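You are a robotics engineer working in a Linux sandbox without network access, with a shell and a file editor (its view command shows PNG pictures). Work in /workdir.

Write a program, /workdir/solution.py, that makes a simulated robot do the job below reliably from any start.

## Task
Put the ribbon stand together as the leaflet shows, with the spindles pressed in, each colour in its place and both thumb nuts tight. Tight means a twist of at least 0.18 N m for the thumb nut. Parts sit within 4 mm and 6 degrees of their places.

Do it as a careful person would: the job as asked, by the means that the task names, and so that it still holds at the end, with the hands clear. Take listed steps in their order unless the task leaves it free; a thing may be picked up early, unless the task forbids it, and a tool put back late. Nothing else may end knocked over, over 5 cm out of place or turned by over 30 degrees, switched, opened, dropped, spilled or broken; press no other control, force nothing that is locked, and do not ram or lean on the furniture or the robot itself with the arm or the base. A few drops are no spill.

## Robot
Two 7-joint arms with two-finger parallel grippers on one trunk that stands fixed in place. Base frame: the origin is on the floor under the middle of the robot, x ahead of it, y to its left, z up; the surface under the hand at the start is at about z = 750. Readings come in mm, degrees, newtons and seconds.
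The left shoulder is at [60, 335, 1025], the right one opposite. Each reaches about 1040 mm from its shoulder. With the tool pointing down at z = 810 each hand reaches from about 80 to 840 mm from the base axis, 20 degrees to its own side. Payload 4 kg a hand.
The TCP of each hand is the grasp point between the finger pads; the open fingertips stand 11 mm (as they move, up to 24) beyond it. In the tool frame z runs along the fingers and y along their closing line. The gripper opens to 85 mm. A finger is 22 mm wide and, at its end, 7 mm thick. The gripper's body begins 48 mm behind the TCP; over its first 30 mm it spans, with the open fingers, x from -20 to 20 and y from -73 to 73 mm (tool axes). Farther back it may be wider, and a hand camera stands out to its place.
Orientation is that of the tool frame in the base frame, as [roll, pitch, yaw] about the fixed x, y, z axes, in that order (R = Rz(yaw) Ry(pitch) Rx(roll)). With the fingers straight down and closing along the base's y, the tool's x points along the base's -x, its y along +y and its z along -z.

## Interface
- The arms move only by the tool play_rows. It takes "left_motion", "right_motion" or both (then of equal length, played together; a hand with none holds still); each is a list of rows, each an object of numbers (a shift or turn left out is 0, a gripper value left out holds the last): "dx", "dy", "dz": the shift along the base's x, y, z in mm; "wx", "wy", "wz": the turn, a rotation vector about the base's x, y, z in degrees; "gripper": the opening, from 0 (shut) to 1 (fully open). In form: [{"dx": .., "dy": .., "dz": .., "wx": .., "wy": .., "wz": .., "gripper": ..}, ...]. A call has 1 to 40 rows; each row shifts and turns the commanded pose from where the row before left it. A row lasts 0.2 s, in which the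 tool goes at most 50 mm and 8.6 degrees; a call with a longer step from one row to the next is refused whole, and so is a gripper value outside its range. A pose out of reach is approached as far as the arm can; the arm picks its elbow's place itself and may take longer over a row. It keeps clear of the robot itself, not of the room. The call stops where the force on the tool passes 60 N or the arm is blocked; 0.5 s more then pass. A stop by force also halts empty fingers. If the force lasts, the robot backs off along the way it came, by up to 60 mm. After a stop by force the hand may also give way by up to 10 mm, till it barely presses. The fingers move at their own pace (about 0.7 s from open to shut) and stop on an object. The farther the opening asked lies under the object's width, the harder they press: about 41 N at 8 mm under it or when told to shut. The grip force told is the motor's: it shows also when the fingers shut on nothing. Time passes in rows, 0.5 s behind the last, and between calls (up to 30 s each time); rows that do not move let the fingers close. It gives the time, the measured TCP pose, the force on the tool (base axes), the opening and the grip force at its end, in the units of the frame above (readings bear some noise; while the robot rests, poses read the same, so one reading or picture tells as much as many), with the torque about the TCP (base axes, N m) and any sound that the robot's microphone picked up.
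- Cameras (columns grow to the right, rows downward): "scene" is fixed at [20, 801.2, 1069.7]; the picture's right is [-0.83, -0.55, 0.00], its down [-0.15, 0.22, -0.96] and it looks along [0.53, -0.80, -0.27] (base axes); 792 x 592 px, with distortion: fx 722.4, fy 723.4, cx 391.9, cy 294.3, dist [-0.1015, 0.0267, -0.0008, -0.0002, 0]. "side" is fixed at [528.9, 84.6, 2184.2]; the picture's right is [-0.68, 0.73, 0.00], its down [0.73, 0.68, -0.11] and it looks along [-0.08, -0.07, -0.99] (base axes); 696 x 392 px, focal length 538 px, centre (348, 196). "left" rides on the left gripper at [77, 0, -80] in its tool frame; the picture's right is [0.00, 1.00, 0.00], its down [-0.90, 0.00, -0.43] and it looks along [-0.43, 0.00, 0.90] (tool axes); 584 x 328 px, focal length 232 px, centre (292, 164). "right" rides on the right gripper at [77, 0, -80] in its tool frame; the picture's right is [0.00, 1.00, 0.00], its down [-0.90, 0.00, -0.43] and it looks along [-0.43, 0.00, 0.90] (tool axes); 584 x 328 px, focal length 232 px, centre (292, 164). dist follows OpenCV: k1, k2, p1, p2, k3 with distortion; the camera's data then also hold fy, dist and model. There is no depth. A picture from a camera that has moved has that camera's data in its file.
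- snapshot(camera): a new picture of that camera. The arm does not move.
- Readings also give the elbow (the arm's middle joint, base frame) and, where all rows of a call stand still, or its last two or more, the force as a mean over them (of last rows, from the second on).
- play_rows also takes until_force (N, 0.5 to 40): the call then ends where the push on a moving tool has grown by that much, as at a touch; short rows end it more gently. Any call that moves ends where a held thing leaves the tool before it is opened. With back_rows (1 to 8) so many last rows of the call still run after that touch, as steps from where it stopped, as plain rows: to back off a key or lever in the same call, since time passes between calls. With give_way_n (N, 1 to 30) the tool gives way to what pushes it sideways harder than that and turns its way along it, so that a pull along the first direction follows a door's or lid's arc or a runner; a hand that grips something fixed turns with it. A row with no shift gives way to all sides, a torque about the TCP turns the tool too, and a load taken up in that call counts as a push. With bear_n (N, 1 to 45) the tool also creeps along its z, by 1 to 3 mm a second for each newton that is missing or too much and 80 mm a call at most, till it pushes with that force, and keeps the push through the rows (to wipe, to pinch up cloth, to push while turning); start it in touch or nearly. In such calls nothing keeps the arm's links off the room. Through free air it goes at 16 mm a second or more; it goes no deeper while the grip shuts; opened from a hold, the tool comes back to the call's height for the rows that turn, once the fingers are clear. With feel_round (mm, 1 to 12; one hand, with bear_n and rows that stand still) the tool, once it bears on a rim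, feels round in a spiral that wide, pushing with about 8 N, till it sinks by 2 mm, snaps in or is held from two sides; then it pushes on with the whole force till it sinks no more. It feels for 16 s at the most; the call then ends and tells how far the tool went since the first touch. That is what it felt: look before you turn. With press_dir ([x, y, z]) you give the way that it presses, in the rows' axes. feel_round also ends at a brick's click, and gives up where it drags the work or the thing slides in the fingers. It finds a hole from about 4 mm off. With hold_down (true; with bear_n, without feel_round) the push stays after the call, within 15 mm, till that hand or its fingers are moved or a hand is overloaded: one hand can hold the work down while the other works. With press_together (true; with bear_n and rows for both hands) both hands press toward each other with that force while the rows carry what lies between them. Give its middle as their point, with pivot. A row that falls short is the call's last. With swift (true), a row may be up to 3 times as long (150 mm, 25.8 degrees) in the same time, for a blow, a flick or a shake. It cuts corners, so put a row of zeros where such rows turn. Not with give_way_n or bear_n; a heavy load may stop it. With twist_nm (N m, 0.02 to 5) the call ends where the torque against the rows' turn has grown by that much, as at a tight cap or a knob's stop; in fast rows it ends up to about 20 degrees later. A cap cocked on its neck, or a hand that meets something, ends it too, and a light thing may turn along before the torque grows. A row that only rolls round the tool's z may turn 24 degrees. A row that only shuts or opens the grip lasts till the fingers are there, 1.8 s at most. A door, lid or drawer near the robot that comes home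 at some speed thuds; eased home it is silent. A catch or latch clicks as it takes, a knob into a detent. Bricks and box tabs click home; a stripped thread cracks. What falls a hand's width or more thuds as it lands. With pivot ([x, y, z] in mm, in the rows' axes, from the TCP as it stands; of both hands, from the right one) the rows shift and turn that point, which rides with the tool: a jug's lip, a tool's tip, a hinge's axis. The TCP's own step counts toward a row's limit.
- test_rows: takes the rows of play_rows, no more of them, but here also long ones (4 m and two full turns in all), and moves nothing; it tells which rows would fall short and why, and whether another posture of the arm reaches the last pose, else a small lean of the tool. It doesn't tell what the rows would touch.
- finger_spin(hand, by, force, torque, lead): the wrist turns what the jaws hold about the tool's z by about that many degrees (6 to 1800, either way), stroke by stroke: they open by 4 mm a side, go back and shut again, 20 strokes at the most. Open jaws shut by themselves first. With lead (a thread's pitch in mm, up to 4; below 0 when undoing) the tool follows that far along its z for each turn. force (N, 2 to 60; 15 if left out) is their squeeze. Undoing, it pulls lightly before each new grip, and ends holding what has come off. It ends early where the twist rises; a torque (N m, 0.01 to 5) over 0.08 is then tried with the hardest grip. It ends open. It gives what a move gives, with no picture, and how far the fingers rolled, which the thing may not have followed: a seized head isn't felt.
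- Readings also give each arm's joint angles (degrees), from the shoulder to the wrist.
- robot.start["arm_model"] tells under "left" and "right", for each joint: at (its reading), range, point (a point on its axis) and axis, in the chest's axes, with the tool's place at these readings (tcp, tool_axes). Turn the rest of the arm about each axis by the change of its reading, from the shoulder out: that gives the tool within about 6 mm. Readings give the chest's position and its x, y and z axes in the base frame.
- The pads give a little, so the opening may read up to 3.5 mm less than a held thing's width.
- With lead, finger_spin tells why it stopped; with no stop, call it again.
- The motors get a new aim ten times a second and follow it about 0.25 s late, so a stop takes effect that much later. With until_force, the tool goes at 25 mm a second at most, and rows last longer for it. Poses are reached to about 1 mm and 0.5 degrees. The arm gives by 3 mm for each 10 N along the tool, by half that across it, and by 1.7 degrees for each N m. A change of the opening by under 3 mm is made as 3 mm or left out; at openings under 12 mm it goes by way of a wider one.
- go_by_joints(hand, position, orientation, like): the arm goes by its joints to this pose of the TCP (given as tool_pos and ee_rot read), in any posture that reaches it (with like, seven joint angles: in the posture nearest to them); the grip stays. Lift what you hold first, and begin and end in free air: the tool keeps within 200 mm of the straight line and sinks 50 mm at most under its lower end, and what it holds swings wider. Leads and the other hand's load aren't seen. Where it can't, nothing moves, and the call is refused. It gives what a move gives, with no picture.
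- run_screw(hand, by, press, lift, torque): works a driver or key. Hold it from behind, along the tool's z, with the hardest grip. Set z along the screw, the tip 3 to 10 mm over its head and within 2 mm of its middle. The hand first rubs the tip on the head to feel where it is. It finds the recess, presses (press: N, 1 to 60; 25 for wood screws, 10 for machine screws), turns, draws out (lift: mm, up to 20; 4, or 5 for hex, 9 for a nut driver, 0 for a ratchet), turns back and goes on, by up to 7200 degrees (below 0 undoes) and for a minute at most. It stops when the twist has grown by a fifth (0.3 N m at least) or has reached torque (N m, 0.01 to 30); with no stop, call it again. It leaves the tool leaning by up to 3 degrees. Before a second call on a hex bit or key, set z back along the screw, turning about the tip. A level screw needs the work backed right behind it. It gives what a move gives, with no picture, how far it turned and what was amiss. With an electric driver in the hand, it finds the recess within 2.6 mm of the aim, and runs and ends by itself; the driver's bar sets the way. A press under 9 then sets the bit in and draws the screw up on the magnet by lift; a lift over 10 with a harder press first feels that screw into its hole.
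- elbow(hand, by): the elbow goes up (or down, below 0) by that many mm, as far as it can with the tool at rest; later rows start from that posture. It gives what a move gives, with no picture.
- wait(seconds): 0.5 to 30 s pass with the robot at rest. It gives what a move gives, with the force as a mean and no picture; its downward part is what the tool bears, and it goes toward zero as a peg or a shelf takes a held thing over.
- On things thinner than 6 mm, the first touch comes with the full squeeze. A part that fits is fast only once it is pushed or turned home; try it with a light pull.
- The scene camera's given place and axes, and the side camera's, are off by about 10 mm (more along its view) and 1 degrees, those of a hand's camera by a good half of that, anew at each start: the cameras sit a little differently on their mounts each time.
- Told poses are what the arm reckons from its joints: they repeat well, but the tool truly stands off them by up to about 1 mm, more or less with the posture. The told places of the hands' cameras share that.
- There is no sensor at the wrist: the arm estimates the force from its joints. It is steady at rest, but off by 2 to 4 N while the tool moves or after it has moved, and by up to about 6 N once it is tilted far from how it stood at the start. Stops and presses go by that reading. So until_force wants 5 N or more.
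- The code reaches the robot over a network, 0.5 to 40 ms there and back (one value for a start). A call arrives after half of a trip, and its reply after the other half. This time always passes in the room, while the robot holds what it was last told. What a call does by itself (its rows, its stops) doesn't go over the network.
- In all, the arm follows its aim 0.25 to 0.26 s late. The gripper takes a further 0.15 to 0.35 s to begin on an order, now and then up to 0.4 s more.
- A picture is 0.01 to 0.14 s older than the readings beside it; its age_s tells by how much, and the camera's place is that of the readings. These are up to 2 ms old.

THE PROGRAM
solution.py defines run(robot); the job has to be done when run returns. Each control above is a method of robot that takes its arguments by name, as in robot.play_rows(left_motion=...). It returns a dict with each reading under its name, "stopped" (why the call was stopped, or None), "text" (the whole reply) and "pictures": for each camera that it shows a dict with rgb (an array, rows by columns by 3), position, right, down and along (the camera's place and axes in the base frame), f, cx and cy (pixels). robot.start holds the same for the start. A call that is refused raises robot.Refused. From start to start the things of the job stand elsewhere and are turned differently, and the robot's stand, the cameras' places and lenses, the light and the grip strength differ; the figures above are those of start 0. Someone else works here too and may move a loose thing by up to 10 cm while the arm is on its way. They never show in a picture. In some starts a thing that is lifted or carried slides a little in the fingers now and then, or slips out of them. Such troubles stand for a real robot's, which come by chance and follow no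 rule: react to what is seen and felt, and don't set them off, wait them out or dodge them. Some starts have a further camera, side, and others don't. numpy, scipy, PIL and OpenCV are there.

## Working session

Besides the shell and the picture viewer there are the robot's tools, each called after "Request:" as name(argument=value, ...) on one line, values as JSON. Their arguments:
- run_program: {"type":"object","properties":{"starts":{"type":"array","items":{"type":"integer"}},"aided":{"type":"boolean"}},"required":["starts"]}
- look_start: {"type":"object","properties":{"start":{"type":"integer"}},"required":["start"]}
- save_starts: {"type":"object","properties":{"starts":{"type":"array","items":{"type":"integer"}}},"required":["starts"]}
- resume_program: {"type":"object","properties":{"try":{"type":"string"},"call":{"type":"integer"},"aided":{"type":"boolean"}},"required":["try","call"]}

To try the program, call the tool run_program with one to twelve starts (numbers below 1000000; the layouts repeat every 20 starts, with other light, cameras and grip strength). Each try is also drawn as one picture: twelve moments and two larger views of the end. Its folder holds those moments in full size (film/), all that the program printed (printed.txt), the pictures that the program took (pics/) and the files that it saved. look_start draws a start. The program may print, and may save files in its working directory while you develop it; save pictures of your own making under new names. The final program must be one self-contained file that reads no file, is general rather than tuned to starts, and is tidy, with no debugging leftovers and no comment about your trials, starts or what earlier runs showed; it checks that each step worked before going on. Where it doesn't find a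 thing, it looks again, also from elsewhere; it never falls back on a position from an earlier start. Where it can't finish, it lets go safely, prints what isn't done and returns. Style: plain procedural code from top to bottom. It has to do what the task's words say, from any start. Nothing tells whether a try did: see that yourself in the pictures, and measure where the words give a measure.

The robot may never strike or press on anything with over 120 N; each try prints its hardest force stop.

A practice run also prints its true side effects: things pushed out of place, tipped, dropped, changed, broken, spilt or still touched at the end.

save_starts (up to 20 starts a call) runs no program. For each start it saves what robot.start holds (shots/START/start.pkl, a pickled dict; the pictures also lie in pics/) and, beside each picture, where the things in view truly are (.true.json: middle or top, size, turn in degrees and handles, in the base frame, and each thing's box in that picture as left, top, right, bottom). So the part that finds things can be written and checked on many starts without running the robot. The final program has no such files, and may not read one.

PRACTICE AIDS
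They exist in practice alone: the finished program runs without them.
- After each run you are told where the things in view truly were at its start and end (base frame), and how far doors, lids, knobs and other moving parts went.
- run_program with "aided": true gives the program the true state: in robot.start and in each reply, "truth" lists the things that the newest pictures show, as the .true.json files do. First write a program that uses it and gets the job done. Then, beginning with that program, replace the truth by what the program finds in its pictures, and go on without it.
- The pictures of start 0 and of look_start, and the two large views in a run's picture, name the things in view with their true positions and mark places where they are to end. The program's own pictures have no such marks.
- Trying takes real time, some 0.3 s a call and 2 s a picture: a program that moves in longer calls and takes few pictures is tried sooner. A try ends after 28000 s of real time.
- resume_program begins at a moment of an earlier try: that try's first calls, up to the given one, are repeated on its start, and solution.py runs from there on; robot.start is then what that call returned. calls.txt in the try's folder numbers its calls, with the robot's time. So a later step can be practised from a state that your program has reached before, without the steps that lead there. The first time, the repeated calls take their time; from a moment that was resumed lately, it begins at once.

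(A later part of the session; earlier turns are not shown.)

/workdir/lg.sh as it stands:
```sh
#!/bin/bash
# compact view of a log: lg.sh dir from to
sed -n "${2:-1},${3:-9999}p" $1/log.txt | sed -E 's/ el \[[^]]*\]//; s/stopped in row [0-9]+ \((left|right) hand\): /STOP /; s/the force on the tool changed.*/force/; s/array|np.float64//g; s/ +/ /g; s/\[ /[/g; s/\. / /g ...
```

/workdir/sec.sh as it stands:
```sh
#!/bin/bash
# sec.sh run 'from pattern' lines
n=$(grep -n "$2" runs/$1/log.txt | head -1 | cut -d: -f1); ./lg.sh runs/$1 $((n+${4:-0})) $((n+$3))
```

```bash
cd /workdir; W=200 ./sec.sh 017_start114 'PLAN spindle 1' 26; echo; W=200 ./sec.sh 017_start112 'PLAN spindle 2' 34; grep -c . runs/017_*/log.txt; grep -h "leaves\|left the\|thud\|slip" runs/017_*/log.txt | cut -c1-330
```

```text
 43.1 PLAN spindle 1 {'hand': 'left', 'offset': 0, 'lean': 0, 'room': 16, 'take': ([690.5, 343.7, 845.2, -31.2, 0 , 0 ]), 'leave': ([679.4, 132.4, 848.2, -34.1, 0 , 0 ]), 'drop': (0.0), 'cost': (1.297
 57.0 move l [680.9 355.8 934 -31.2 0 0 ] err [-0.4 0 0.3 0 -0.2 0.2] F [1.0, 0.2, -0.4] o 48.4 
 57.0 look 8 l take
 57.0 spot spindle 1 True [689.1 343.3 754 ] q0.72 q0.72 n108 
 58.4 move l [689.1 343.3 915 -31.2 0 0 ] err [0.5 -0.4 0.1 0 0.1 -0.1] F [-0.5, 0.0, 0.6] o 28.4 
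 58.4 look 9 l take
 58.4 spot spindle 1 True [689.2 342.9 754 ] q0.66 q0.66 n108 
 59.3 move l [689.2 342.9 909 -31.2 0 0 ] err [0.7 -0.2 -0.2 0 0.1 -0.1] F [0.0, -0.4, 0.7] o 28.4 
 62.6 move l [689.2 342.9 845.2 -31.2 0 0 ] err [-0.3 0.5 0.1 0 -0 -0.1] F [-1.4, 0.7, 0.1] o 28.4 8 
 63.9 fingers l 0 -> 11.6 Tz -0.11 
 65.2 move l [689.2 342.9 867.2 -31.2 0 0 ] err [0.3 -0.5 -0.2 0 0.1 -0.1] F [0.3, 2.4, -0.2] o 11.6 
 65.2 TAKE spindle 1 held
 67.0 move l [689.3 342.7 990.4 -31.2 0 -0 ] err [-0.4 -0.2 0.5 0 0.1 -0.1] F [0.6, 0.9, -0.1] o 11.6 
 69.7 move l [679.7 132.2 990.3 -34.1 0.1 -0 ] err [-0.2 0.1 0.3 0 -0.1 0 ] F [-0.4, 1.0, -0.7] o 11.6 
 69.7 look 10 l line_up
 69.7 inhand spindle 1 True shift [3.5 0.5 -0 ] tilt 0.1 q0.62 n43 
 69.7 stand True [666 49.8 750 ] 0.21 q0.79 n295 
 72.3 move l [681.3 134.1 873.8 -34.1 0.1 -0 ] err [-0.1 -0.3 0.4 0.1 -0.2 0.1] F [-0.8, 0.8, 0.6] o 11.6 
 72.3 look 11 l line_up
 72.3 inhand spindle 1 False shift [0 0 0.] tilt 0.2 q0.56 n39 
 72.3 stand True [666 49.4 750 ] 0.21 q0.87 n182 
 73.8 move l [681.4 133.7 865.8 -34.1 0.1 -0 ] err [1.1 -0.4 8.6 0.1 0.1 0.1] F [-0.8, 1.2, 9.8] o 11.6 
 75.2 move l [682.5 133.3 929 -34 0.2 0.1] err [-1 0 -8.7 -0.1 -0.2 -0.1] F [1.0, 0.8, 0.9] o 11.6 
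 75.2 PLACE spindle 1 held False
 76.5 move l [681.5 133.3 990.3 -34.1 0 0 ] err [0 0.4 0.1 0 -0 0 ] F [-0.8, 1.1, -0.9] o 11.6 
 78.6 move l [682.5 134.4 990.3 -58.1 0.1 -0 ] err [-0.1 -0.5 0.4 0.1 0 0.2] F [-0.5, 0.1, -0.3] o 11.6 
 78.6 look 12 l line_up

 85.8 PLAN spindle 2 {'hand': 'left', 'offset': 0, 'lean': 8, 'room': 16, 'take': ([679.1, 555.5, 845.1, 3.6, 8 , 0 ]), 'leave': ([681.9, 150.3, 848.1, -0.5, 8 , 0 ]), 'drop': (0.0), 'cost': (1.411634
 88.9 move l [647.2 552.6 934 3.6 8 0 ] err [0.2 0.3 -0.4 0 -0 -0.1] F [-1.6, 0.1, 0.5] o 47.9 
 88.9 look 13 l take
 88.9 spot spindle 2 True [680.5 555.4 754 ] q0.71 q0.71 n63 
 90.4 move l [678.8 555.3 915 3.6 8 0 ] err [0.4 0 0.1 0 -0.1 -0.1] F [-2.3, -1.1, 2.5] o 28.1 
 90.4 look 14 l take
 90.4 spot spindle 2 True [680.3 555.1 754 ] q0.70 q0.70 n108 
 91.3 move l [678.6 555 909 3.6 8 0 ] err [-0.4 0.4 -0.1 0 -0.1 -0.1] F [-0.8, 0.0, 3.3] o 28.1 
 94.6 move l [678.6 555 845.1 3.6 8 0 ] err [-0.3 0.5 -0.3 0 -0.1 -0.1] F [-0.6, 0.7, 1.0] o 28.1 8 
 95.7 fingers l 0 -> 12.1 Tz 0.17 
 97.0 move l [678.6 555 867.1 3.6 8 0 ] err [-0.4 -0 0.2 0 -0.1 -0.1] F [-0.4, 0.3, -1.3] o 12.1 
 97.0 TAKE spindle 2 held
 98.8 move l [678.5 555 989.9 3.6 8 -0 ] err [-0.1 -0.4 -0.2 0 -0.1 -0.1] F [-0.6, -0.1, 1.1] o 12.1 
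 101.9 move l [681.6 150.4 990 -0.5 7.9 -0.1] err [0.5 -0.3 -0.3 -0.1 0.1 0 ] F [-0.1, -0.1, 0.1] o 12.1 
 101.9 look 15 l line_up
 101.9 inhand spindle 2 True shift [-0.1 0 -0 ] tilt 0.1 q0.68 n56 
 101.9 stand True [666.1 150.2 750 ] 0.12 q0.71 n483 
 104.2 move l [682.1 150.4 873.5 -0.5 7.9 -0.1] err [2.8 -1.3 40.5 -0 0.8 -0.2] F [-2.1, 0.0, -0.8] o 0.0 heard: thud STOP the held thing left the tool; the commanded pose is now the measured one
 105.1 move l [684.9 149.1 929 -0.5 8.7 -0.3] err [-0.4 0.2 -0.6 0 -0.1 0 ] F [0.0, 0.2, 0.5] o 0.0 
 105.1 PLACE spindle 2 lost False
 106.2 move l [655.9 150.1 944 -0.5 8.7 0 ] err [0 0 -0.2 -0.1 0 0.1] F [-0.8, 1.9, 0.3] o 85.2 
 106.2 look 16 l look_round
 106.2 stand True [665.9 149.8 750 ] 0.15 q0.75 n476 
 108.5 move l [663.9 169.7 944 -45.5 8.7 0 ] err [-0.7 0.1 0.2 0.1 -0.1 -0 ] F [-0.6, -0.9, 0.6] o 85.2 
 108.5 look 17 l look_round
 108.5 stand True [665.8 150 750 ] 0.16 q0.74 n394 
 110.9 move l [683.7 178.2 944 -90.5 8.7 0 ] err [0.5 0.4 -0.6 0 -0.2 -0.1] F [-0.6, -0.2, -0.3] o 85.2 
 110.9 look 18 l look_round
 110.9 stand True [666.2 149.9 750 ] 0.18 q0.76 n372 
 110.9 SEATED spindle 2 False lost q0.15 n189 
 110.9 SEARCH spindle 2
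 113.1 move l [658.9 188 960 -56.5 15 0 ] err [-0.3 0.4 -0.5 0 -0.1 -0.2] F [-0.4, -1.0, -0.2] o 85.2 
 113.1 look 19 l look_round
 116.0 move l [642.3 131.7 960 23.5 15 0 ] err [0.1 -0.1 0.4 -0.1 0.1 0.1] F [-1.3, 0.8, 1.1] o 85.2 
 116.0 look 20 l look_round
runs/017_start101/log.txt:36
runs/017_start103/log.txt:56
runs/017_start104/log.txt:530
runs/017_start110/log.txt:551
runs/017_start111/log.txt:843
runs/017_start112/log.txt:204
runs/017_start113/log.txt:860
runs/017_start114/log.txt:161
runs/017_start115/log.txt:544
runs/017_start117/log.txt:614
runs/017_start118/log.txt:528
runs/017_start119/log.txt:521
  104.2   move l [682.1 150.4 873.5  -0.5   7.9  -0.1] err [ 2.8 -1.3 40.5 -0.   0.8 -0.2] F [-2.1, 0.0, -0.8] o 0.0 el [  8  48 -21  60  20  66 -27]  heard: thud stopped in row 7 (left hand): the held thing left the tool; the commanded pose is now the measured one
```

```bash
cd /workdir && for r in 101 103; do echo == $r; grep -v "  move\|  look" runs/017_start$r/log.txt | sed -E 's/array//g' | cut -c1-700; done; for r in 104 110 111 113 115 117 118 119; do echo == $r; grep -E "SEARCH|TAKE .* (loose|lost)|PLACE .* (held|lost)|SEATED .* False|stand False|TIGHT .*False|spot .* False| bear " runs/017_start$r/log.txt | grep -v "bear . 26\|bear . 32" | cut -c1-110; done
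```

```text
== 101
   28.5  calibrate left 0.04 [ 84.2  -1.5 -78.8]
   38.5  calibrate right 0.09 [ 82.2  -2.9 -82. ]
   46.3  spot stand True [561.   47.8 750. ] q0.56 q0.29 n799 
   46.3  spot bar True [374.4  49.9 750. ] q0.70 q0.31 n845 
   46.3 SEARCH spindle 3
   64.4  spot spindle 3 False None q0.00 q0.34 n119 
   71.1  spot spindle 3 True [530.5 394.3 754. ] q0.55 q0.32 n127 
   71.1 SURVEY True [('stand', ([561.,  48., 750.]), 0.56), ('spindle 1', ([529., 400., 754.]), 0.61), ('spindle 2', ([529., 345., 754.]), 0.6), ('spindle 3', ([531., 394., 754.]), 0.55), ('white', ([461., 409., 754.]), 0.88), ('yellow', ([ 456., -301.,  754.]), 0.82), ('black', ([380., 365., 754.]), 0.84), ('red', ([ 374., -345.,  754.]), 0.78), ('green', ([380., 277., 754.]), 0.84), ('orange', ([ 455., -213.,  754.]), 0.84), ('pink', ([379., 453., 754.]), 0.86), ('purple', ([ 373., -169.,  754.]), 0.79), ('blue', ([ 374., -257.,  754.]), 0.81), ('brown', ([461., 321., 754.]), 0.87), ('guide', ([ 531., -257.,  754.]), 0.6), ('bar', ([374.,  50., 750.]), 0.7), ('nut 1', ([534., 290., 754.]),
   71.1 PLAN spindle 1 None
== 103
   26.8  calibrate left 0.04 [ 83.1   2.5 -80.4]
   35.8  calibrate right 0.19 [ 78.9  -2.4 -70.1]
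   43.0  spot stand True [564.7  -2.3 750. ] q0.48 q0.27 n1104 
   43.0  spot bar True [406.8  15.1 750. ] q0.46 q0.35 n814 
   43.0 SEARCH white
   61.3  spot white False None q0.00 q0.34 n76 
   68.5  spot white False None q0.00 q0.29 n126 
   75.4  spot white False None q0.00 q0.18 n132 
   82.8  spot white False None q0.00 q0.27 n132 
   91.8  spot white False None q0.00 q0.21 n132 
   98.9  spot white False None q0.00 q0.22 n121 
   98.9 SURVEY False [('stand', ([565.,  -2., 750.]), 0.48), ('spindle 1', ([586., 400., 754.]), 0.54), ('spindle 2', ([586., 346., 754.]), 0.52), ('spindle 3', ([585., 291., 754.]), 0.51), ('yellow', ([ 520., -375.,  754.]), 0.67), ('black', ([435., 314., 754.]), 0.78), ('red', ([ 421., -396.,  754.]), 0.68), ('green', ([433., 226., 754.]), 0.73), ('orange', ([ 509., -269.,  754.]), 0.68), ('pink', ([437., 401., 754.]), 0.72), ('purple', ([ 430., -222.,  754.]), 0.7), ('blue', ([ 425., -309.,  754.]), 0.72), ('brown', ([516., 268., 754.]), 0.67), ('guide', ([ 582., -316.,  754.]), 0.55), ('bar', ([407.,  15., 750.]), 0.46), ('nut 1', ([589., 235., 754.]), 0.64), ('nut 2', ([548., 201., 754.
== 104
   43.7 SEARCH spindle 3
== 110
   43.8 SEARCH white
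   61.3  spot white False None q0.00 q0.33 n56 
  321.8 TAKE orange loose
== 111
  490.1   bear r 9 {'feel_round': 3} None [625.2  -8.4 893.    3.2   0.3   0.1] the right tool went since the 
  500.4  spot nut 1 False [635.1 240.4 754. ] q0.76 q0.23 n39 
  500.4 TAKE nut 1 lost
  500.4 SEARCH nut 1
  513.0 TAKE nut 1 loose
  521.0 TAKE nut 1 loose
  529.1  spot nut 1 False [634.5 240.  754. ] q0.82 q0.51 n39 
  529.1 TAKE nut 1 lost
  529.1 SEARCH nut 1
  542.1  spot nut 1 False [634.3 240.2 754. ] q0.82 q0.25 n39 
  542.1 TAKE nut 1 lost
  542.1 SEARCH nut 1
  555.4  spot nut 1 False [634.4 240.6 754. ] q0.79 q0.49 n39 
  555.4 TAKE nut 1 lost
  555.4 SEARCH nut 1
== 113
  156.9   bear l 20 {'feel_round': 4} None [600.2  37.  867.  -11.3   0.5   0.2] the left tool went since the 
  158.4 PLACE spindle 3 held False
  179.2   bear l 20 {'feel_round': 4} None [604.6  38.9 853.1 -12.7   0.2  -2.2] the left tool went since the 
  279.5 TAKE red loose
  283.4 TAKE red loose
== 115
   42.7 SEARCH white
   60.2  spot white False None q0.00 q0.30 n117 
== 117
  119.3 TAKE spindle 3 loose
  121.3 TAKE spindle 3 loose
  123.4 TAKE spindle 3 loose
  125.8  spot spindle 3 False [ 532.7 -499.3  754. ] q0.53 q0.30 n62 
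  125.8 TAKE spindle 3 lost
  125.8 SEARCH spindle 3
  134.5 TAKE spindle 3 loose
  136.3  spot spindle 3 False [ 639.3 -394.8  754. ] q0.50 q0.40 n107 
  136.3 TAKE spindle 3 lost
  136.3 SEARCH spindle 3
  144.7  spot spindle 3 False [ 634.7 -394.   754. ] q0.46 q0.27 n68 
  144.7 TAKE spindle 3 lost
  144.7 SEARCH spindle 3
  152.9 TAKE spindle 3 loose
  154.7  spot spindle 3 False [ 679.2 -312.7  754. ] q0.50 q0.36 n107 
  154.7 TAKE spindle 3 lost
  154.7 SEARCH spindle 3
  160.9  spot spindle 3 False [ 679.2 -312.7  754. ] q0.50 q0.41 n202 
  171.7  spot spindle 3 False [ 679.2 -312.7  754. ] q0.50 q0.28 n204 
  178.3  spot spindle 3 False [ 679.2 -312.7  754. ] q0.50 q0.25 n120 
== 118
== 119
```

```bash
cd /workdir && ls && wc -l src/*.py
```

```text
build.sh
cal0.pkl
col.pkl
core.py
ed.py
exp_long.py
lg.sh
lib0.py
lib1.py
mont.py
mot.py
off.py
p1.py
p2.py
p3.py
pics
runs
sec.sh
shots
solution.py
src
src_015
start0
t1.py
t10.py
t11.py
t12.py
t13.py
t14.py
t15.py
t16.py
t17.py
t18.py
t19.py
t2.py
t20.py
t21.py
t22.py
t23.py
t24.py
t25.py
t26.py
t27.py
t28.py
t29.py
t3.py
t30.py
t31.py
t32.py
t33.py
t34.py
t35.py
t36.py
t37.py
t38.py
t39.py
t4.py
t40.py
t41.py
t42.py
t43.py
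t44.py
t5.py
t6.py
t7.py
t8.py
t9.py
tr.py
v
vz.py
  121 src/a_geom.py
  262 src/b_vision.py
  204 src/c_find.py
  166 src/d_move.py
  114 src/e_plan.py
  371 src/f_job.py
   68 src/z_dev.py
 1306 total
```

```bash
cd /workdir && cat src/a_geom.py src/b_vision.py
```

```text
"""Puts the ribbon stand together with two arms and their hand cameras.

Lengths are in mm, angles in degrees. A hand's pose is [x, y, z, yaw, lean, roll]: yaw is the side its camera is
on, and lean tips the fingers toward that side. A thing is a dict with its kind, the middle of its foot (at), its
axes and its state (loose, lost, held or placed).
"""
import colorsys
import itertools
import math

import cv2
import numpy as np
from scipy.optimize import least_squares
from scipy.spatial.transform import Rotation

HANDS = ('left', 'right')
UP = np.array([0., 0., 1.])
TABLE, TRAY = 750., 754.
WORKSPACE = (260, 900, -540, 680)

# The stand's x points from the guide to the spindles, its y to the leaflet's left.
BASE_TOP, POST_TOP, STUD_TOP = 20.5, 115., 137.
SPINDLE_X, SPINDLE_YS, POST_YS, GUIDE_X = 18., (82., 0., -82.), (132., -132.), -42.
SPINDLE_FOOT, COLLAR_TOP = 7., 24.
STACKS = (('white', 'red', 'pink'), ('yellow', 'green', 'purple'), ('black', 'orange', 'blue', 'brown'))
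SPOOL_HEIGHTS = dict(white=42, yellow=28, black=21, red=21, green=28, orange=21, pink=21, purple=28, blue=21, brown=21)

state = {'aim': {}, 'mount': {}, 'working': None, 'snaps': 0}
things = {}


# ---------------------------------------------------------------- shapes

def polyline(corners, spacing=4.):
    """Rows of a point and its tangent along a closed polygon."""
    corners = np.array(corners, float)
    rows = []
    for a, b in zip(corners, np.roll(corners, -1, 0)):
        length = np.linalg.norm(b - a)
        n = max(1, int(length / spacing))
        rows += [np.r_[a + (b - a) * (i + .5) / n, (b - a) / length] for i in range(n)]
    return np.array(rows)


def ring(x, y, z, radius, spacing=3.5):
    """Rows of a point and its tangent along a level circle."""
    a = np.linspace(0, 2 * np.pi, max(16, int(2 * np.pi * radius / spacing)), endpoint=False)
    return np.c_[x + radius * np.cos(a), y + radius * np.sin(a), z + 0 * a, -np.sin(a), np.cos(a), 0 * a]


def rectangle(x, y, z, hx, hy):
    return polyline([(x - hx, y - hy, z), (x + hx, y - hy, z), (x + hx, y + hy, z), (x - hx, y + hy, z)])


def build_shapes():
    """Each kind's sharp edges, its rods (x, y, radius, foot, top) and its boxes (x, y, half x, half y, foot, top)."""
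    shapes = {}
    shapes['stand'] = (
        [rectangle(0, 0, BASE_TOP, 55, 145)] + [ring(SPINDLE_X, y, BASE_TOP, 6.2) for y in SPINDLE_YS]
        + [ring(SPINDLE_X, y, POST_TOP, 8) for y in POST_YS]
        + [rectangle(GUIDE_X, y, 34, 8.2, 9.2) for y in (-105.3, 105.3)],
        [(SPINDLE_X, y, 8, BASE_TOP, POST_TOP) for y in POST_YS] + [(SPINDLE_X, y, 3, POST_TOP, STUD_TOP) for y in POST_YS],
        [(0, 0, 55, 145, 0, BASE_TOP)] + [(GUIDE_X, y, 8.2, 9.2, BASE_TOP, 34) for y in (-105.3, 105.3)])
    shapes['spindle'] = ([ring(0, 0, 111, 6), ring(0, 0, 119, 3)],
                         [(0, 0, 6, 0, 111), (0, 0, 4.5, 111, 115), (0, 0, 3, 115, 119), (0, 0, 11, 14, 17)], [])
    for colour, height in SPOOL_HEIGHTS.items():
        radii = (6.4, 28) if colour == 'white' else (6.4, 9.2, 21.6, 28)
        shapes[colour] = ([ring(0, 0, height, r) for r in radii], [(0, 0, 28, 0, height)], [])
    comb = [(-110, 0), (-110, 40)]
    for y in (-82, 0, 82):
        comb += [(y - 13, 40), (y - 13, 16), (y + 13, 16), (y + 13, 40)]
    comb += [(110, 40), (110, 0)]
    shapes['guide'] = (
        [polyline([(x, y, z) for y, z in comb]) for x in (-4, 4)] + [[(x, y, z, 1, 0, 0) for y, z in comb for x in np.arange(-2.5, 3)]], [],
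        [(0, 0, 4, 110, 0, 16)] + [(0, y, 4, half, 14, 40) for y, half in ((-102.5, 7.5), (-41, 28), (41, 28), (102.5, 7.5))])
    shapes['bar'] = (
        [rectangle(0, 0, 12, 14, 145)] + [ring(0, y, 12, 7) for y in SPINDLE_YS] + [ring(0, y, 12, 3.6) for y in POST_YS],
        [], [(0, 0, 14, 145, 0, 12)])
    shapes['nut'] = ([ring(0, 0, 14.3, 3.6), ring(0, 0, 14.3, 13)], [(0, 0, 13, 6, 14.3), (0, 0, 6, 0, 6)], [])
    return {kind: dict(edges=np.vstack(edges), rods=rods, boxes=boxes) for kind, (edges, rods, boxes) in shapes.items()}


SHAPES = build_shapes()


def about_z(angle):
    return Rotation.from_euler('z', angle, degrees=True).as_matrix()


def heading(vector):
    return math.degrees(math.atan2(vector[1], vector[0]))


def wrapped(angle):
    return (angle + 180) % 360 - 180


def tool_axes(pose):
    return Rotation.from_euler('ZYX', [pose[3], -pose[4], pose[5]], degrees=True).as_matrix() @ np.diag([1., -1., -1.])


def fingertip(opening):
    """How far the fingertips stand beyond the TCP."""
    return math.sqrt(57.15 ** 2 - (opening / 2 - 5.5) ** 2) - 32.9


def gripper_parts(opening):
    """The gripper as convex outlines in the tool's y and z, each with its extent along x."""
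    pad, tip = opening / 2, fingertip(opening)
    swing = math.radians(34) - math.asin((pad - 5.5) / 57.15)
    knuckle_y, knuckle_z = 30.6 + 31.8 * math.cos(swing), -83 + 31.8 * math.sin(swing)
    finger = [(pad, tip), (pad + 7, tip), (pad + 12, tip - 5), (pad + 30, tip - 48), (pad, tip - 38)]
    outer = [(pad + 1, tip - 38), (pad + 14, tip - 38), (pad + 30, tip - 48), (knuckle_y + 6, knuckle_z + 4),
             (knuckle_y + 4, knuckle_z - 7), (26, -90)]
    inner = [(pad + 2, tip - 39), (pad + 14, tip - 41), (pad + 14, tip - 49), (18, -82), (6, -82), (6, -72)]
    parts = [([(side * y, z) for y, z in outline], -half, half)
             for side in (-1, 1) for outline, half in ((finger, 11), (outer, 13), (inner, 20))]
    for half_y, z0, z1, x0, x1 in ((22, -48, -80, -20, 20), (40, -76, -200, -40, 40), (28, -74, -120, -60, -28),
                                   (46, -68, -115, 40, 100)):
        parts.append(([(-half_y, z0), (half_y, z0), (half_y, z1), (-half_y, z1)], x0, x1))
    return parts


# ---------------------------------------------------------------- seeing

def make_view(hand, picture, pose, opening):
    """A picture with its camera's place and a mask of what the gripper leaves free."""
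    rgb = picture['rgb']
    if picture.get('dist') is not None:
        lens = np.array([[picture['f'], 0, picture['cx']], [0, picture.get('fy', picture['f']), picture['cy']], [0, 0, 1]])
        rgb = cv2.undistort(rgb, lens, np.array(picture['dist'], float), None, np.array([lens[0], [0, picture['f'], picture['cy']], lens[2]]))
    view = dict(hand=hand, pose=pose, rgb=cv2.GaussianBlur(rgb.astype(np.float32), (0, 0), .6), f=picture['f'],
                centre=np.array([picture['cx'], picture['cy']]) - .5)
    place_camera(view, *state['mount'][hand])
    covered = np.zeros(rgb.shape[:2], np.uint8)
    for outline, x0, x1 in gripper_parts(opening)[:7]:
        corners = np.array([(x, y, z) for y, z in outline for x in (x0, x1)]) @ tool_axes(pose).T + pose[:3]
        cv2.fillConvexPoly(covered, cv2.convexHull(project(view, corners).round().astype(np.int32)), 1)
    view['free'] = 1 - cv2.dilate(covered, np.ones((3, 7), np.uint8)).astype(np.float32)
    view['free'][:3] = view['free'][-3:] = view['free'][:, :3] = view['free'][:, -3:] = 0
    return view


def place_camera(view, offset, axes):
    tool = tool_axes(view['pose'])
    view['eye'], view['axes'] = view['pose'][:3] + tool @ offset, tool @ axes


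def project(view, points):
    q = (points - view['eye']) @ view['axes']
    return q[..., :2] / np.maximum(q[..., 2:], 1) * view['f'] + view['centre']


def unproject(view, pixel, z):
    ray = view['axes'] @ np.r_[(pixel - view['centre']) / view['f'], 1]
    return view['eye'] + ray * (z - view['eye'][2]) / ray[2]


def sample(image, pixels, border=cv2.BORDER_CONSTANT):
    flat = pixels.astype(np.float32).reshape(len(pixels), -1, 2)
    values = cv2.remap(image, flat, None, cv2.INTER_LINEAR, borderMode=border)
    return values.reshape(pixels.shape[:-1] + image.shape[2:])


def contour(thing, eye):
    """Points on a thing's edges and on the outlines of its rods as seen from the eye, and their tangents."""
    shape = SHAPES[thing['kind']]
    rows = [shape['edges']]
    local_eye = (eye - thing['at']) @ thing['axes']
    for x, y, radius, foot, top in shape['rods']:
        if top - foot < 5 < radius:
            rim = ring(x, y, top, radius, 1.7)
            rim[(rim[:, :2] - (x, y)) @ (local_eye[:2] - (x, y)) > radius ** 2, 2] = foot
            rows.append(rim)
        elif top - foot > 15 > radius:
            toward = math.atan2(local_eye[1] - y, local_eye[0] - x)
            spread = math.acos(min(1, radius / (math.hypot(local_eye[0] - x, local_eye[1] - y) + 1e-6)))
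            if spread > .8:
                rows += [[[x + radius * math.cos(a), y + radius * math.sin(a), z, 0, 0, 1] for z in np.arange(foot + 3, top - 1, 4)]
                         for a in (toward - spread, toward + spread)]
    rows = np.vstack(rows)
    return rows[:, :3] @ thing['axes'].T + thing['at'], rows[:, 3:] @ thing['axes'].T


def hidden(points, eye, blockers):
    """Which points lie behind or inside one of the blockers."""
    blocked = np.zeros(len(points), bool)
    for thing in blockers:
        shape = SHAPES[thing['kind']]
        start, rays = (eye - thing['at']) @ thing['axes'], (points - eye) @ thing['axes'] + 1e-9
        solids = [(x, y, r, r, foot, top, True) for x, y, r, foot, top in shape['rods']] + [box + (False,) for box in shape['boxes']]
        for x, y, hx, hy, foot, top, is_round in solids:
            middle, half = np.array([x, y, (foot + top) / 2]) - start, np.array([hx, hy, (top - foot) / 2]) - .4
            near, far = (middle - half * np.sign(rays)) / rays, (middle + half * np.sign(rays)) / rays
            enter, leave = near.max(1), np.minimum(far.min(1), 1)
            if is_round:
                square = (rays[:, :2] ** 2).sum(1)
                closest = rays[:, :2] @ middle[:2] / square
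                chord = np.sqrt(np.maximum(0, closest ** 2 - (middle[:2] @ middle[:2] - half[0] ** 2) / square))
                enter, leave = np.maximum(enter, closest - chord), np.minimum(leave, closest + chord)
            blocked |= enter < leave
    return blocked


def visible(points, view, blockers):
    return (sample(view['free'], project(view, points)) > .99) & ~hidden(points, view['eye'], blockers)


def known_things(group=()):
    return list(group) + [t for t in things.values() if t['state'] != 'lost' and not any(t is g for g in group)]


def edge_profiles(group, views, moves, reach):
    """For each visible contour point: how far the moves shift it across its edge, and the edge strength along there."""
    shifts, strengths = [], []
    offsets = np.arange(-reach - 1, reach + 1.01, .25)
    for view in views:
        points, tangents = map(np.vstack, zip(*(contour(thing, view['eye']) for thing in group)))
        keep = visible(points, view, known_things(group))
        along = project(view, points + tangents) - project(view, points)
        keep &= np.linalg.norm(along, axis=1) > .25 * view['f'] / np.linalg.norm(points - view['eye'], axis=1)
        if not keep.any():
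            continue
        points, along = points[keep], along[keep] / np.linalg.norm(along[keep], axis=1, keepdims=True)
        pixels, across = project(view, points), along[:, ::-1] * [1, -1]
        shifts.append(np.stack([((project(view, points + m[:3] + np.cross(m[3:], points - group[0]['at'])) - pixels) * across).sum(1)
                                for m in moves], 1))
        line = pixels[:, None] + across[:, None] * offsets[:, None]
        colours = sum(sample(view['rgb'], line + along[:, None] * s, cv2.BORDER_REPLICATE) for s in (-1, 0, 1)) / 3
        strength = np.linalg.norm(colours[:, 6:] - colours[:, :-6], axis=2)
        strengths.append(strength * (sample(view['free'], line[:, 3:-3]) > .5))
    if not shifts:
        return np.zeros((0, len(moves))), None, None
    return np.vstack(shifts), np.vstack(strengths), offsets[3:-3]


def displace(group, move):
    turn, pivot = Rotation.from_rotvec(move[3:]).as_matrix(), group[0]['at']
    for thing in group:
        thing['at'], thing['axes'] = pivot + turn @ (thing['at'] - pivot) + move[:3], turn @ thing['axes']


def edge_peaks(strength, offsets):
    """The offset of each profile's nearest clear peak, and its weight."""
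    inner = strength[:, 1:-1]
    peaks = inner * ((inner >= strength[:, :-2]) & (inner > strength[:, 2:]))
    i = (np.sqrt(peaks) * np.exp(-(offsets[1:-1] / 1.8) ** 2)).argmax(1)
    before, top, after = (strength[np.arange(len(i)), i + k] for k in range(3))
    fine = np.clip((after - before) / (2 * (2 * top - before - after) + 1e-6), -.5, .5)
    found = peaks[np.arange(len(i)), i]
    return offsets[i + 1] + .25 * fine, found ** 2 / (found ** 2 + 10 ** 2)


def fit(group, views, moves, span):
    """Moves a rigid group of things by up to span units of each move till its contour lies on the edges in the views.

    Returns the share of the visible contour that has an edge under it, and the number of contour points seen."""
    moves = np.array(moves, float)
    shifts, strength, offsets = edge_profiles(group, views, moves, 3)
    if len(shifts) < 12:
        return 0., 0
    total = np.zeros(len(moves))
    if span:
        reach = min(60, math.ceil(np.abs(shifts).sum(1).max() * span)) + 2
        shifts, strength, offsets = edge_profiles(group, views, moves, reach)
        crest = np.maximum(0, strength - cv2.blur(strength, (25, 1)))
        crest = cv2.GaussianBlur(crest / (crest + 8), (0, 0), sigmaX=2, sigmaY=.01)
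        steps = np.linspace(-span, span, 2 * min(10, math.ceil(span * 1.5)) + 1)
        trials = np.array(list(itertools.product(steps, repeat=len(moves))))
        some = np.arange(0, len(shifts), 1 + len(shifts) // 400)
        index = np.clip(((trials @ shifts[some].T - offsets[0]) * 4).round().astype(int), 0, len(offsets) - 1)
        total = trials[(crest[some, index].mean(1) - .01 * np.linalg.norm(trials, axis=1) / span).argmax()]
        displace(group, total @ moves)
    for _ in range(3):
        shifts, strength, offsets = edge_profiles(group, views, moves, 3)
        if len(shifts) < 12:
            return 0., 0
        found, weight = edge_peaks(strength, offsets)
        step = np.zeros(len(moves))
        for scale in (1.5, 1., .7, .5, .5):
            w = weight / (1 + ((found - shifts @ step) / scale) ** 2)
            step = np.linalg.solve(shifts.T @ (shifts * w[:, None]) + .5 * np.eye(len(moves)), shifts.T @ (w * found) - .1 * total)
        displace(group, step @ moves)
        total = total + step
    return float(np.mean(weight * np.exp(-((found - shifts @ step) / .9) ** 2))), len(found)


SLIDES = [(1, 0, 0, 0, 0, 0), (0, 1, 0, 0, 0, 0), (0, 0, 3, 0, 0, 0)]


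def flat_moves(thing):
    """Sliding on a level surface and, unless the thing stands upright and is round, turning on it."""
    moves = [(1, 0, 0, 0, 0, 0), (0, 1, 0, 0, 0, 0), (0, 0, 0, 0, 0, 1 / 100)]
    return moves[:2] if not SHAPES[thing['kind']]['boxes'] and abs(thing['axes'][2, 2]) > .9 else moves


def level_grid(region, z, cell):
    x, y = np.meshgrid(np.arange(region[0], region[1], cell), np.arange(region[2], region[3], cell), indexing='ij')
    return np.stack([x, y, np.full_like(x, z, float)], -1)


def edge_field(view, grid):
    """The edges of a view laid on a level grid, as vectors of twice their direction, and where the view shows the grid."""
    pixels = project(view, grid)
    colours = cv2.GaussianBlur(sample(view['rgb'], pixels, cv2.BORDER_REPLICATE), (0, 0), .5)
    free = cv2.erode(sample(view['free'], pixels), np.ones((3, 3)))
    gx, gy = cv2.Sobel(colours, -1, 0, 1, scale=.25), cv2.Sobel(colours, -1, 1, 0, scale=.25)
    xx, yy, xy = (gx * gx).sum(2), (gy * gy).sum(2), (gx * gy).sum(2)
    return np.dstack([yy - xx, -2 * xy]) * (free / (xx + yy + 25 ** 2))[..., None], free


def doubled(tangents):
    return np.stack([tangents[..., 0] ** 2 - tangents[..., 1] ** 2, 2 * tangents[..., 0] * tangents[..., 1]], -1)


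def rod_scores(views, region, cell, radius, heights):
    """How much each place of the region looks like an upright rod."""
    total, seen = 0, 0
    for view, z in itertools.product(views, heights):
        grid = level_grid(region, z, cell)
        field, free = edge_field(view, grid)
        away = grid[..., :2] - view['eye'][:2]
        distance = np.linalg.norm(away, axis=2, keepdims=True) + 1e-6
        cells, side = (grid[..., 1::-1] - grid[0, 0, 1::-1]) / cell, away / distance * [1, -1] * radius / cell
        sides = [(sample(field, cells + s * side) * doubled(away / distance)).sum(2) for s in (-1, 1)]
        free = free * (distance[..., 0] > 15)
        total, seen = total + np.minimum(*sides) * free, seen + free
    return total / (seen + .15 * len(views) * len(heights))


def outline_scores(views, region, cell, thing, turns):
    """How much each place of the region looks like the thing from above, at the best of the turns, and that turn."""
    points, tangents = contour(thing, thing['at'] + 5000 * UP)
    keep = ~hidden(points, thing['at'] + 5000 * UP, [thing]) & (np.abs(tangents[:, 2]) < .5)
    points, tangents = points[keep], tangents[keep]
    half = int(np.linalg.norm(points[:, :2], axis=1).max() / cell) + 2
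    levels = (points[:, 2] / 4).round()
    levels = [levels == level for level in set(levels) if (levels == level).mean() > .15]
    fields = []
    for level in levels:
        layers, free = zip(*(edge_field(view, level_grid(region, points[level, 2].mean(), cell)) for view in views))
        fields.append(cv2.GaussianBlur(sum(layers) / np.maximum(1, sum(free))[..., None], (0, 0), .5))
    scores = np.zeros((len(turns),) + fields[0].shape[:2], np.float32)
    for (i, turn), (level, field) in itertools.product(enumerate(turns), list(zip(levels, fields))):
        kernel = np.zeros((2 * half + 1, 2 * half + 1, 2), np.float32)
        cells = ((points[level] @ about_z(turn).T)[:, :2] / cell).round().astype(int) + half
        np.add.at(kernel, tuple(cells.T), doubled(tangents[level] @ about_z(turn).T))
        scores[i] += sum(cv2.filter2D(field[..., k], -1, kernel[..., k], borderType=cv2.BORDER_CONSTANT) for k in (0, 1))
    return scores.max(0) / sum(level.sum() for level in levels), np.array(turns)[scores.argmax(0)]


def candidates(kind, views, region, count, z, axes=np.eye(3)):
    """The places in the region where a thing of this kind, resting like this, fits the views best."""
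    model = dict(kind=kind, at=np.array([0, 0, z]), axes=axes, state='loose')
    is_round = len(flat_moves(model)) == 2
    cell = 1.5 if is_round else 2.5
    if kind == 'spindle' and is_round:
        scores = rod_scores(views, region, cell, 6, z + np.arange(35, 115, 15))
        turns = 0 * scores
    else:
        scores, turns = outline_scores(views, region, cell, model, [0] if is_round else np.arange(0, 180, 2.))
    grid = level_grid(region, z + 2, cell).reshape(-1, 3)
    taken = hidden(grid, grid.mean(0) + 50000 * UP, known_things()).reshape(scores.shape)
    scores[cv2.dilate(taken.astype(np.uint8), np.ones((7, 7))) > 0] = -1
    found = []
    for _ in range(count):
        i, j = np.unravel_index(scores.argmax(), scores.shape)
        if scores[i, j] < .08:
            break
        for flip in (0, 180) if kind == 'stand' else (0,):
            thing = dict(model, at=np.array([region[0] + i * cell, region[2] + j * cell, z]), axes=about_z(turns[i, j] + flip) @ axes)
            thing['score'] = float(scores[i, j])
            thing['quality'], thing['seen'] = fit([thing], views, flat_moves(thing), 10 if kind in ('guide', 'spindle') else 4)
            found.append(thing)
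        cv2.circle(scores, (int(j), int(i)), int(18 / cell), -1, -1)
    return found


def colours_at(thing, local_points, views):
    """The colours that the views show at these points of a thing, view by view."""
    points = np.array(local_points, float)[:, :3] @ thing['axes'].T + thing['at']
    shown = [(view, visible(points, view, known_things([thing]))) for view in views]
    return [sample(view['rgb'], project(view, points[keep])) for view, keep in shown if keep.mean() > .3]
```

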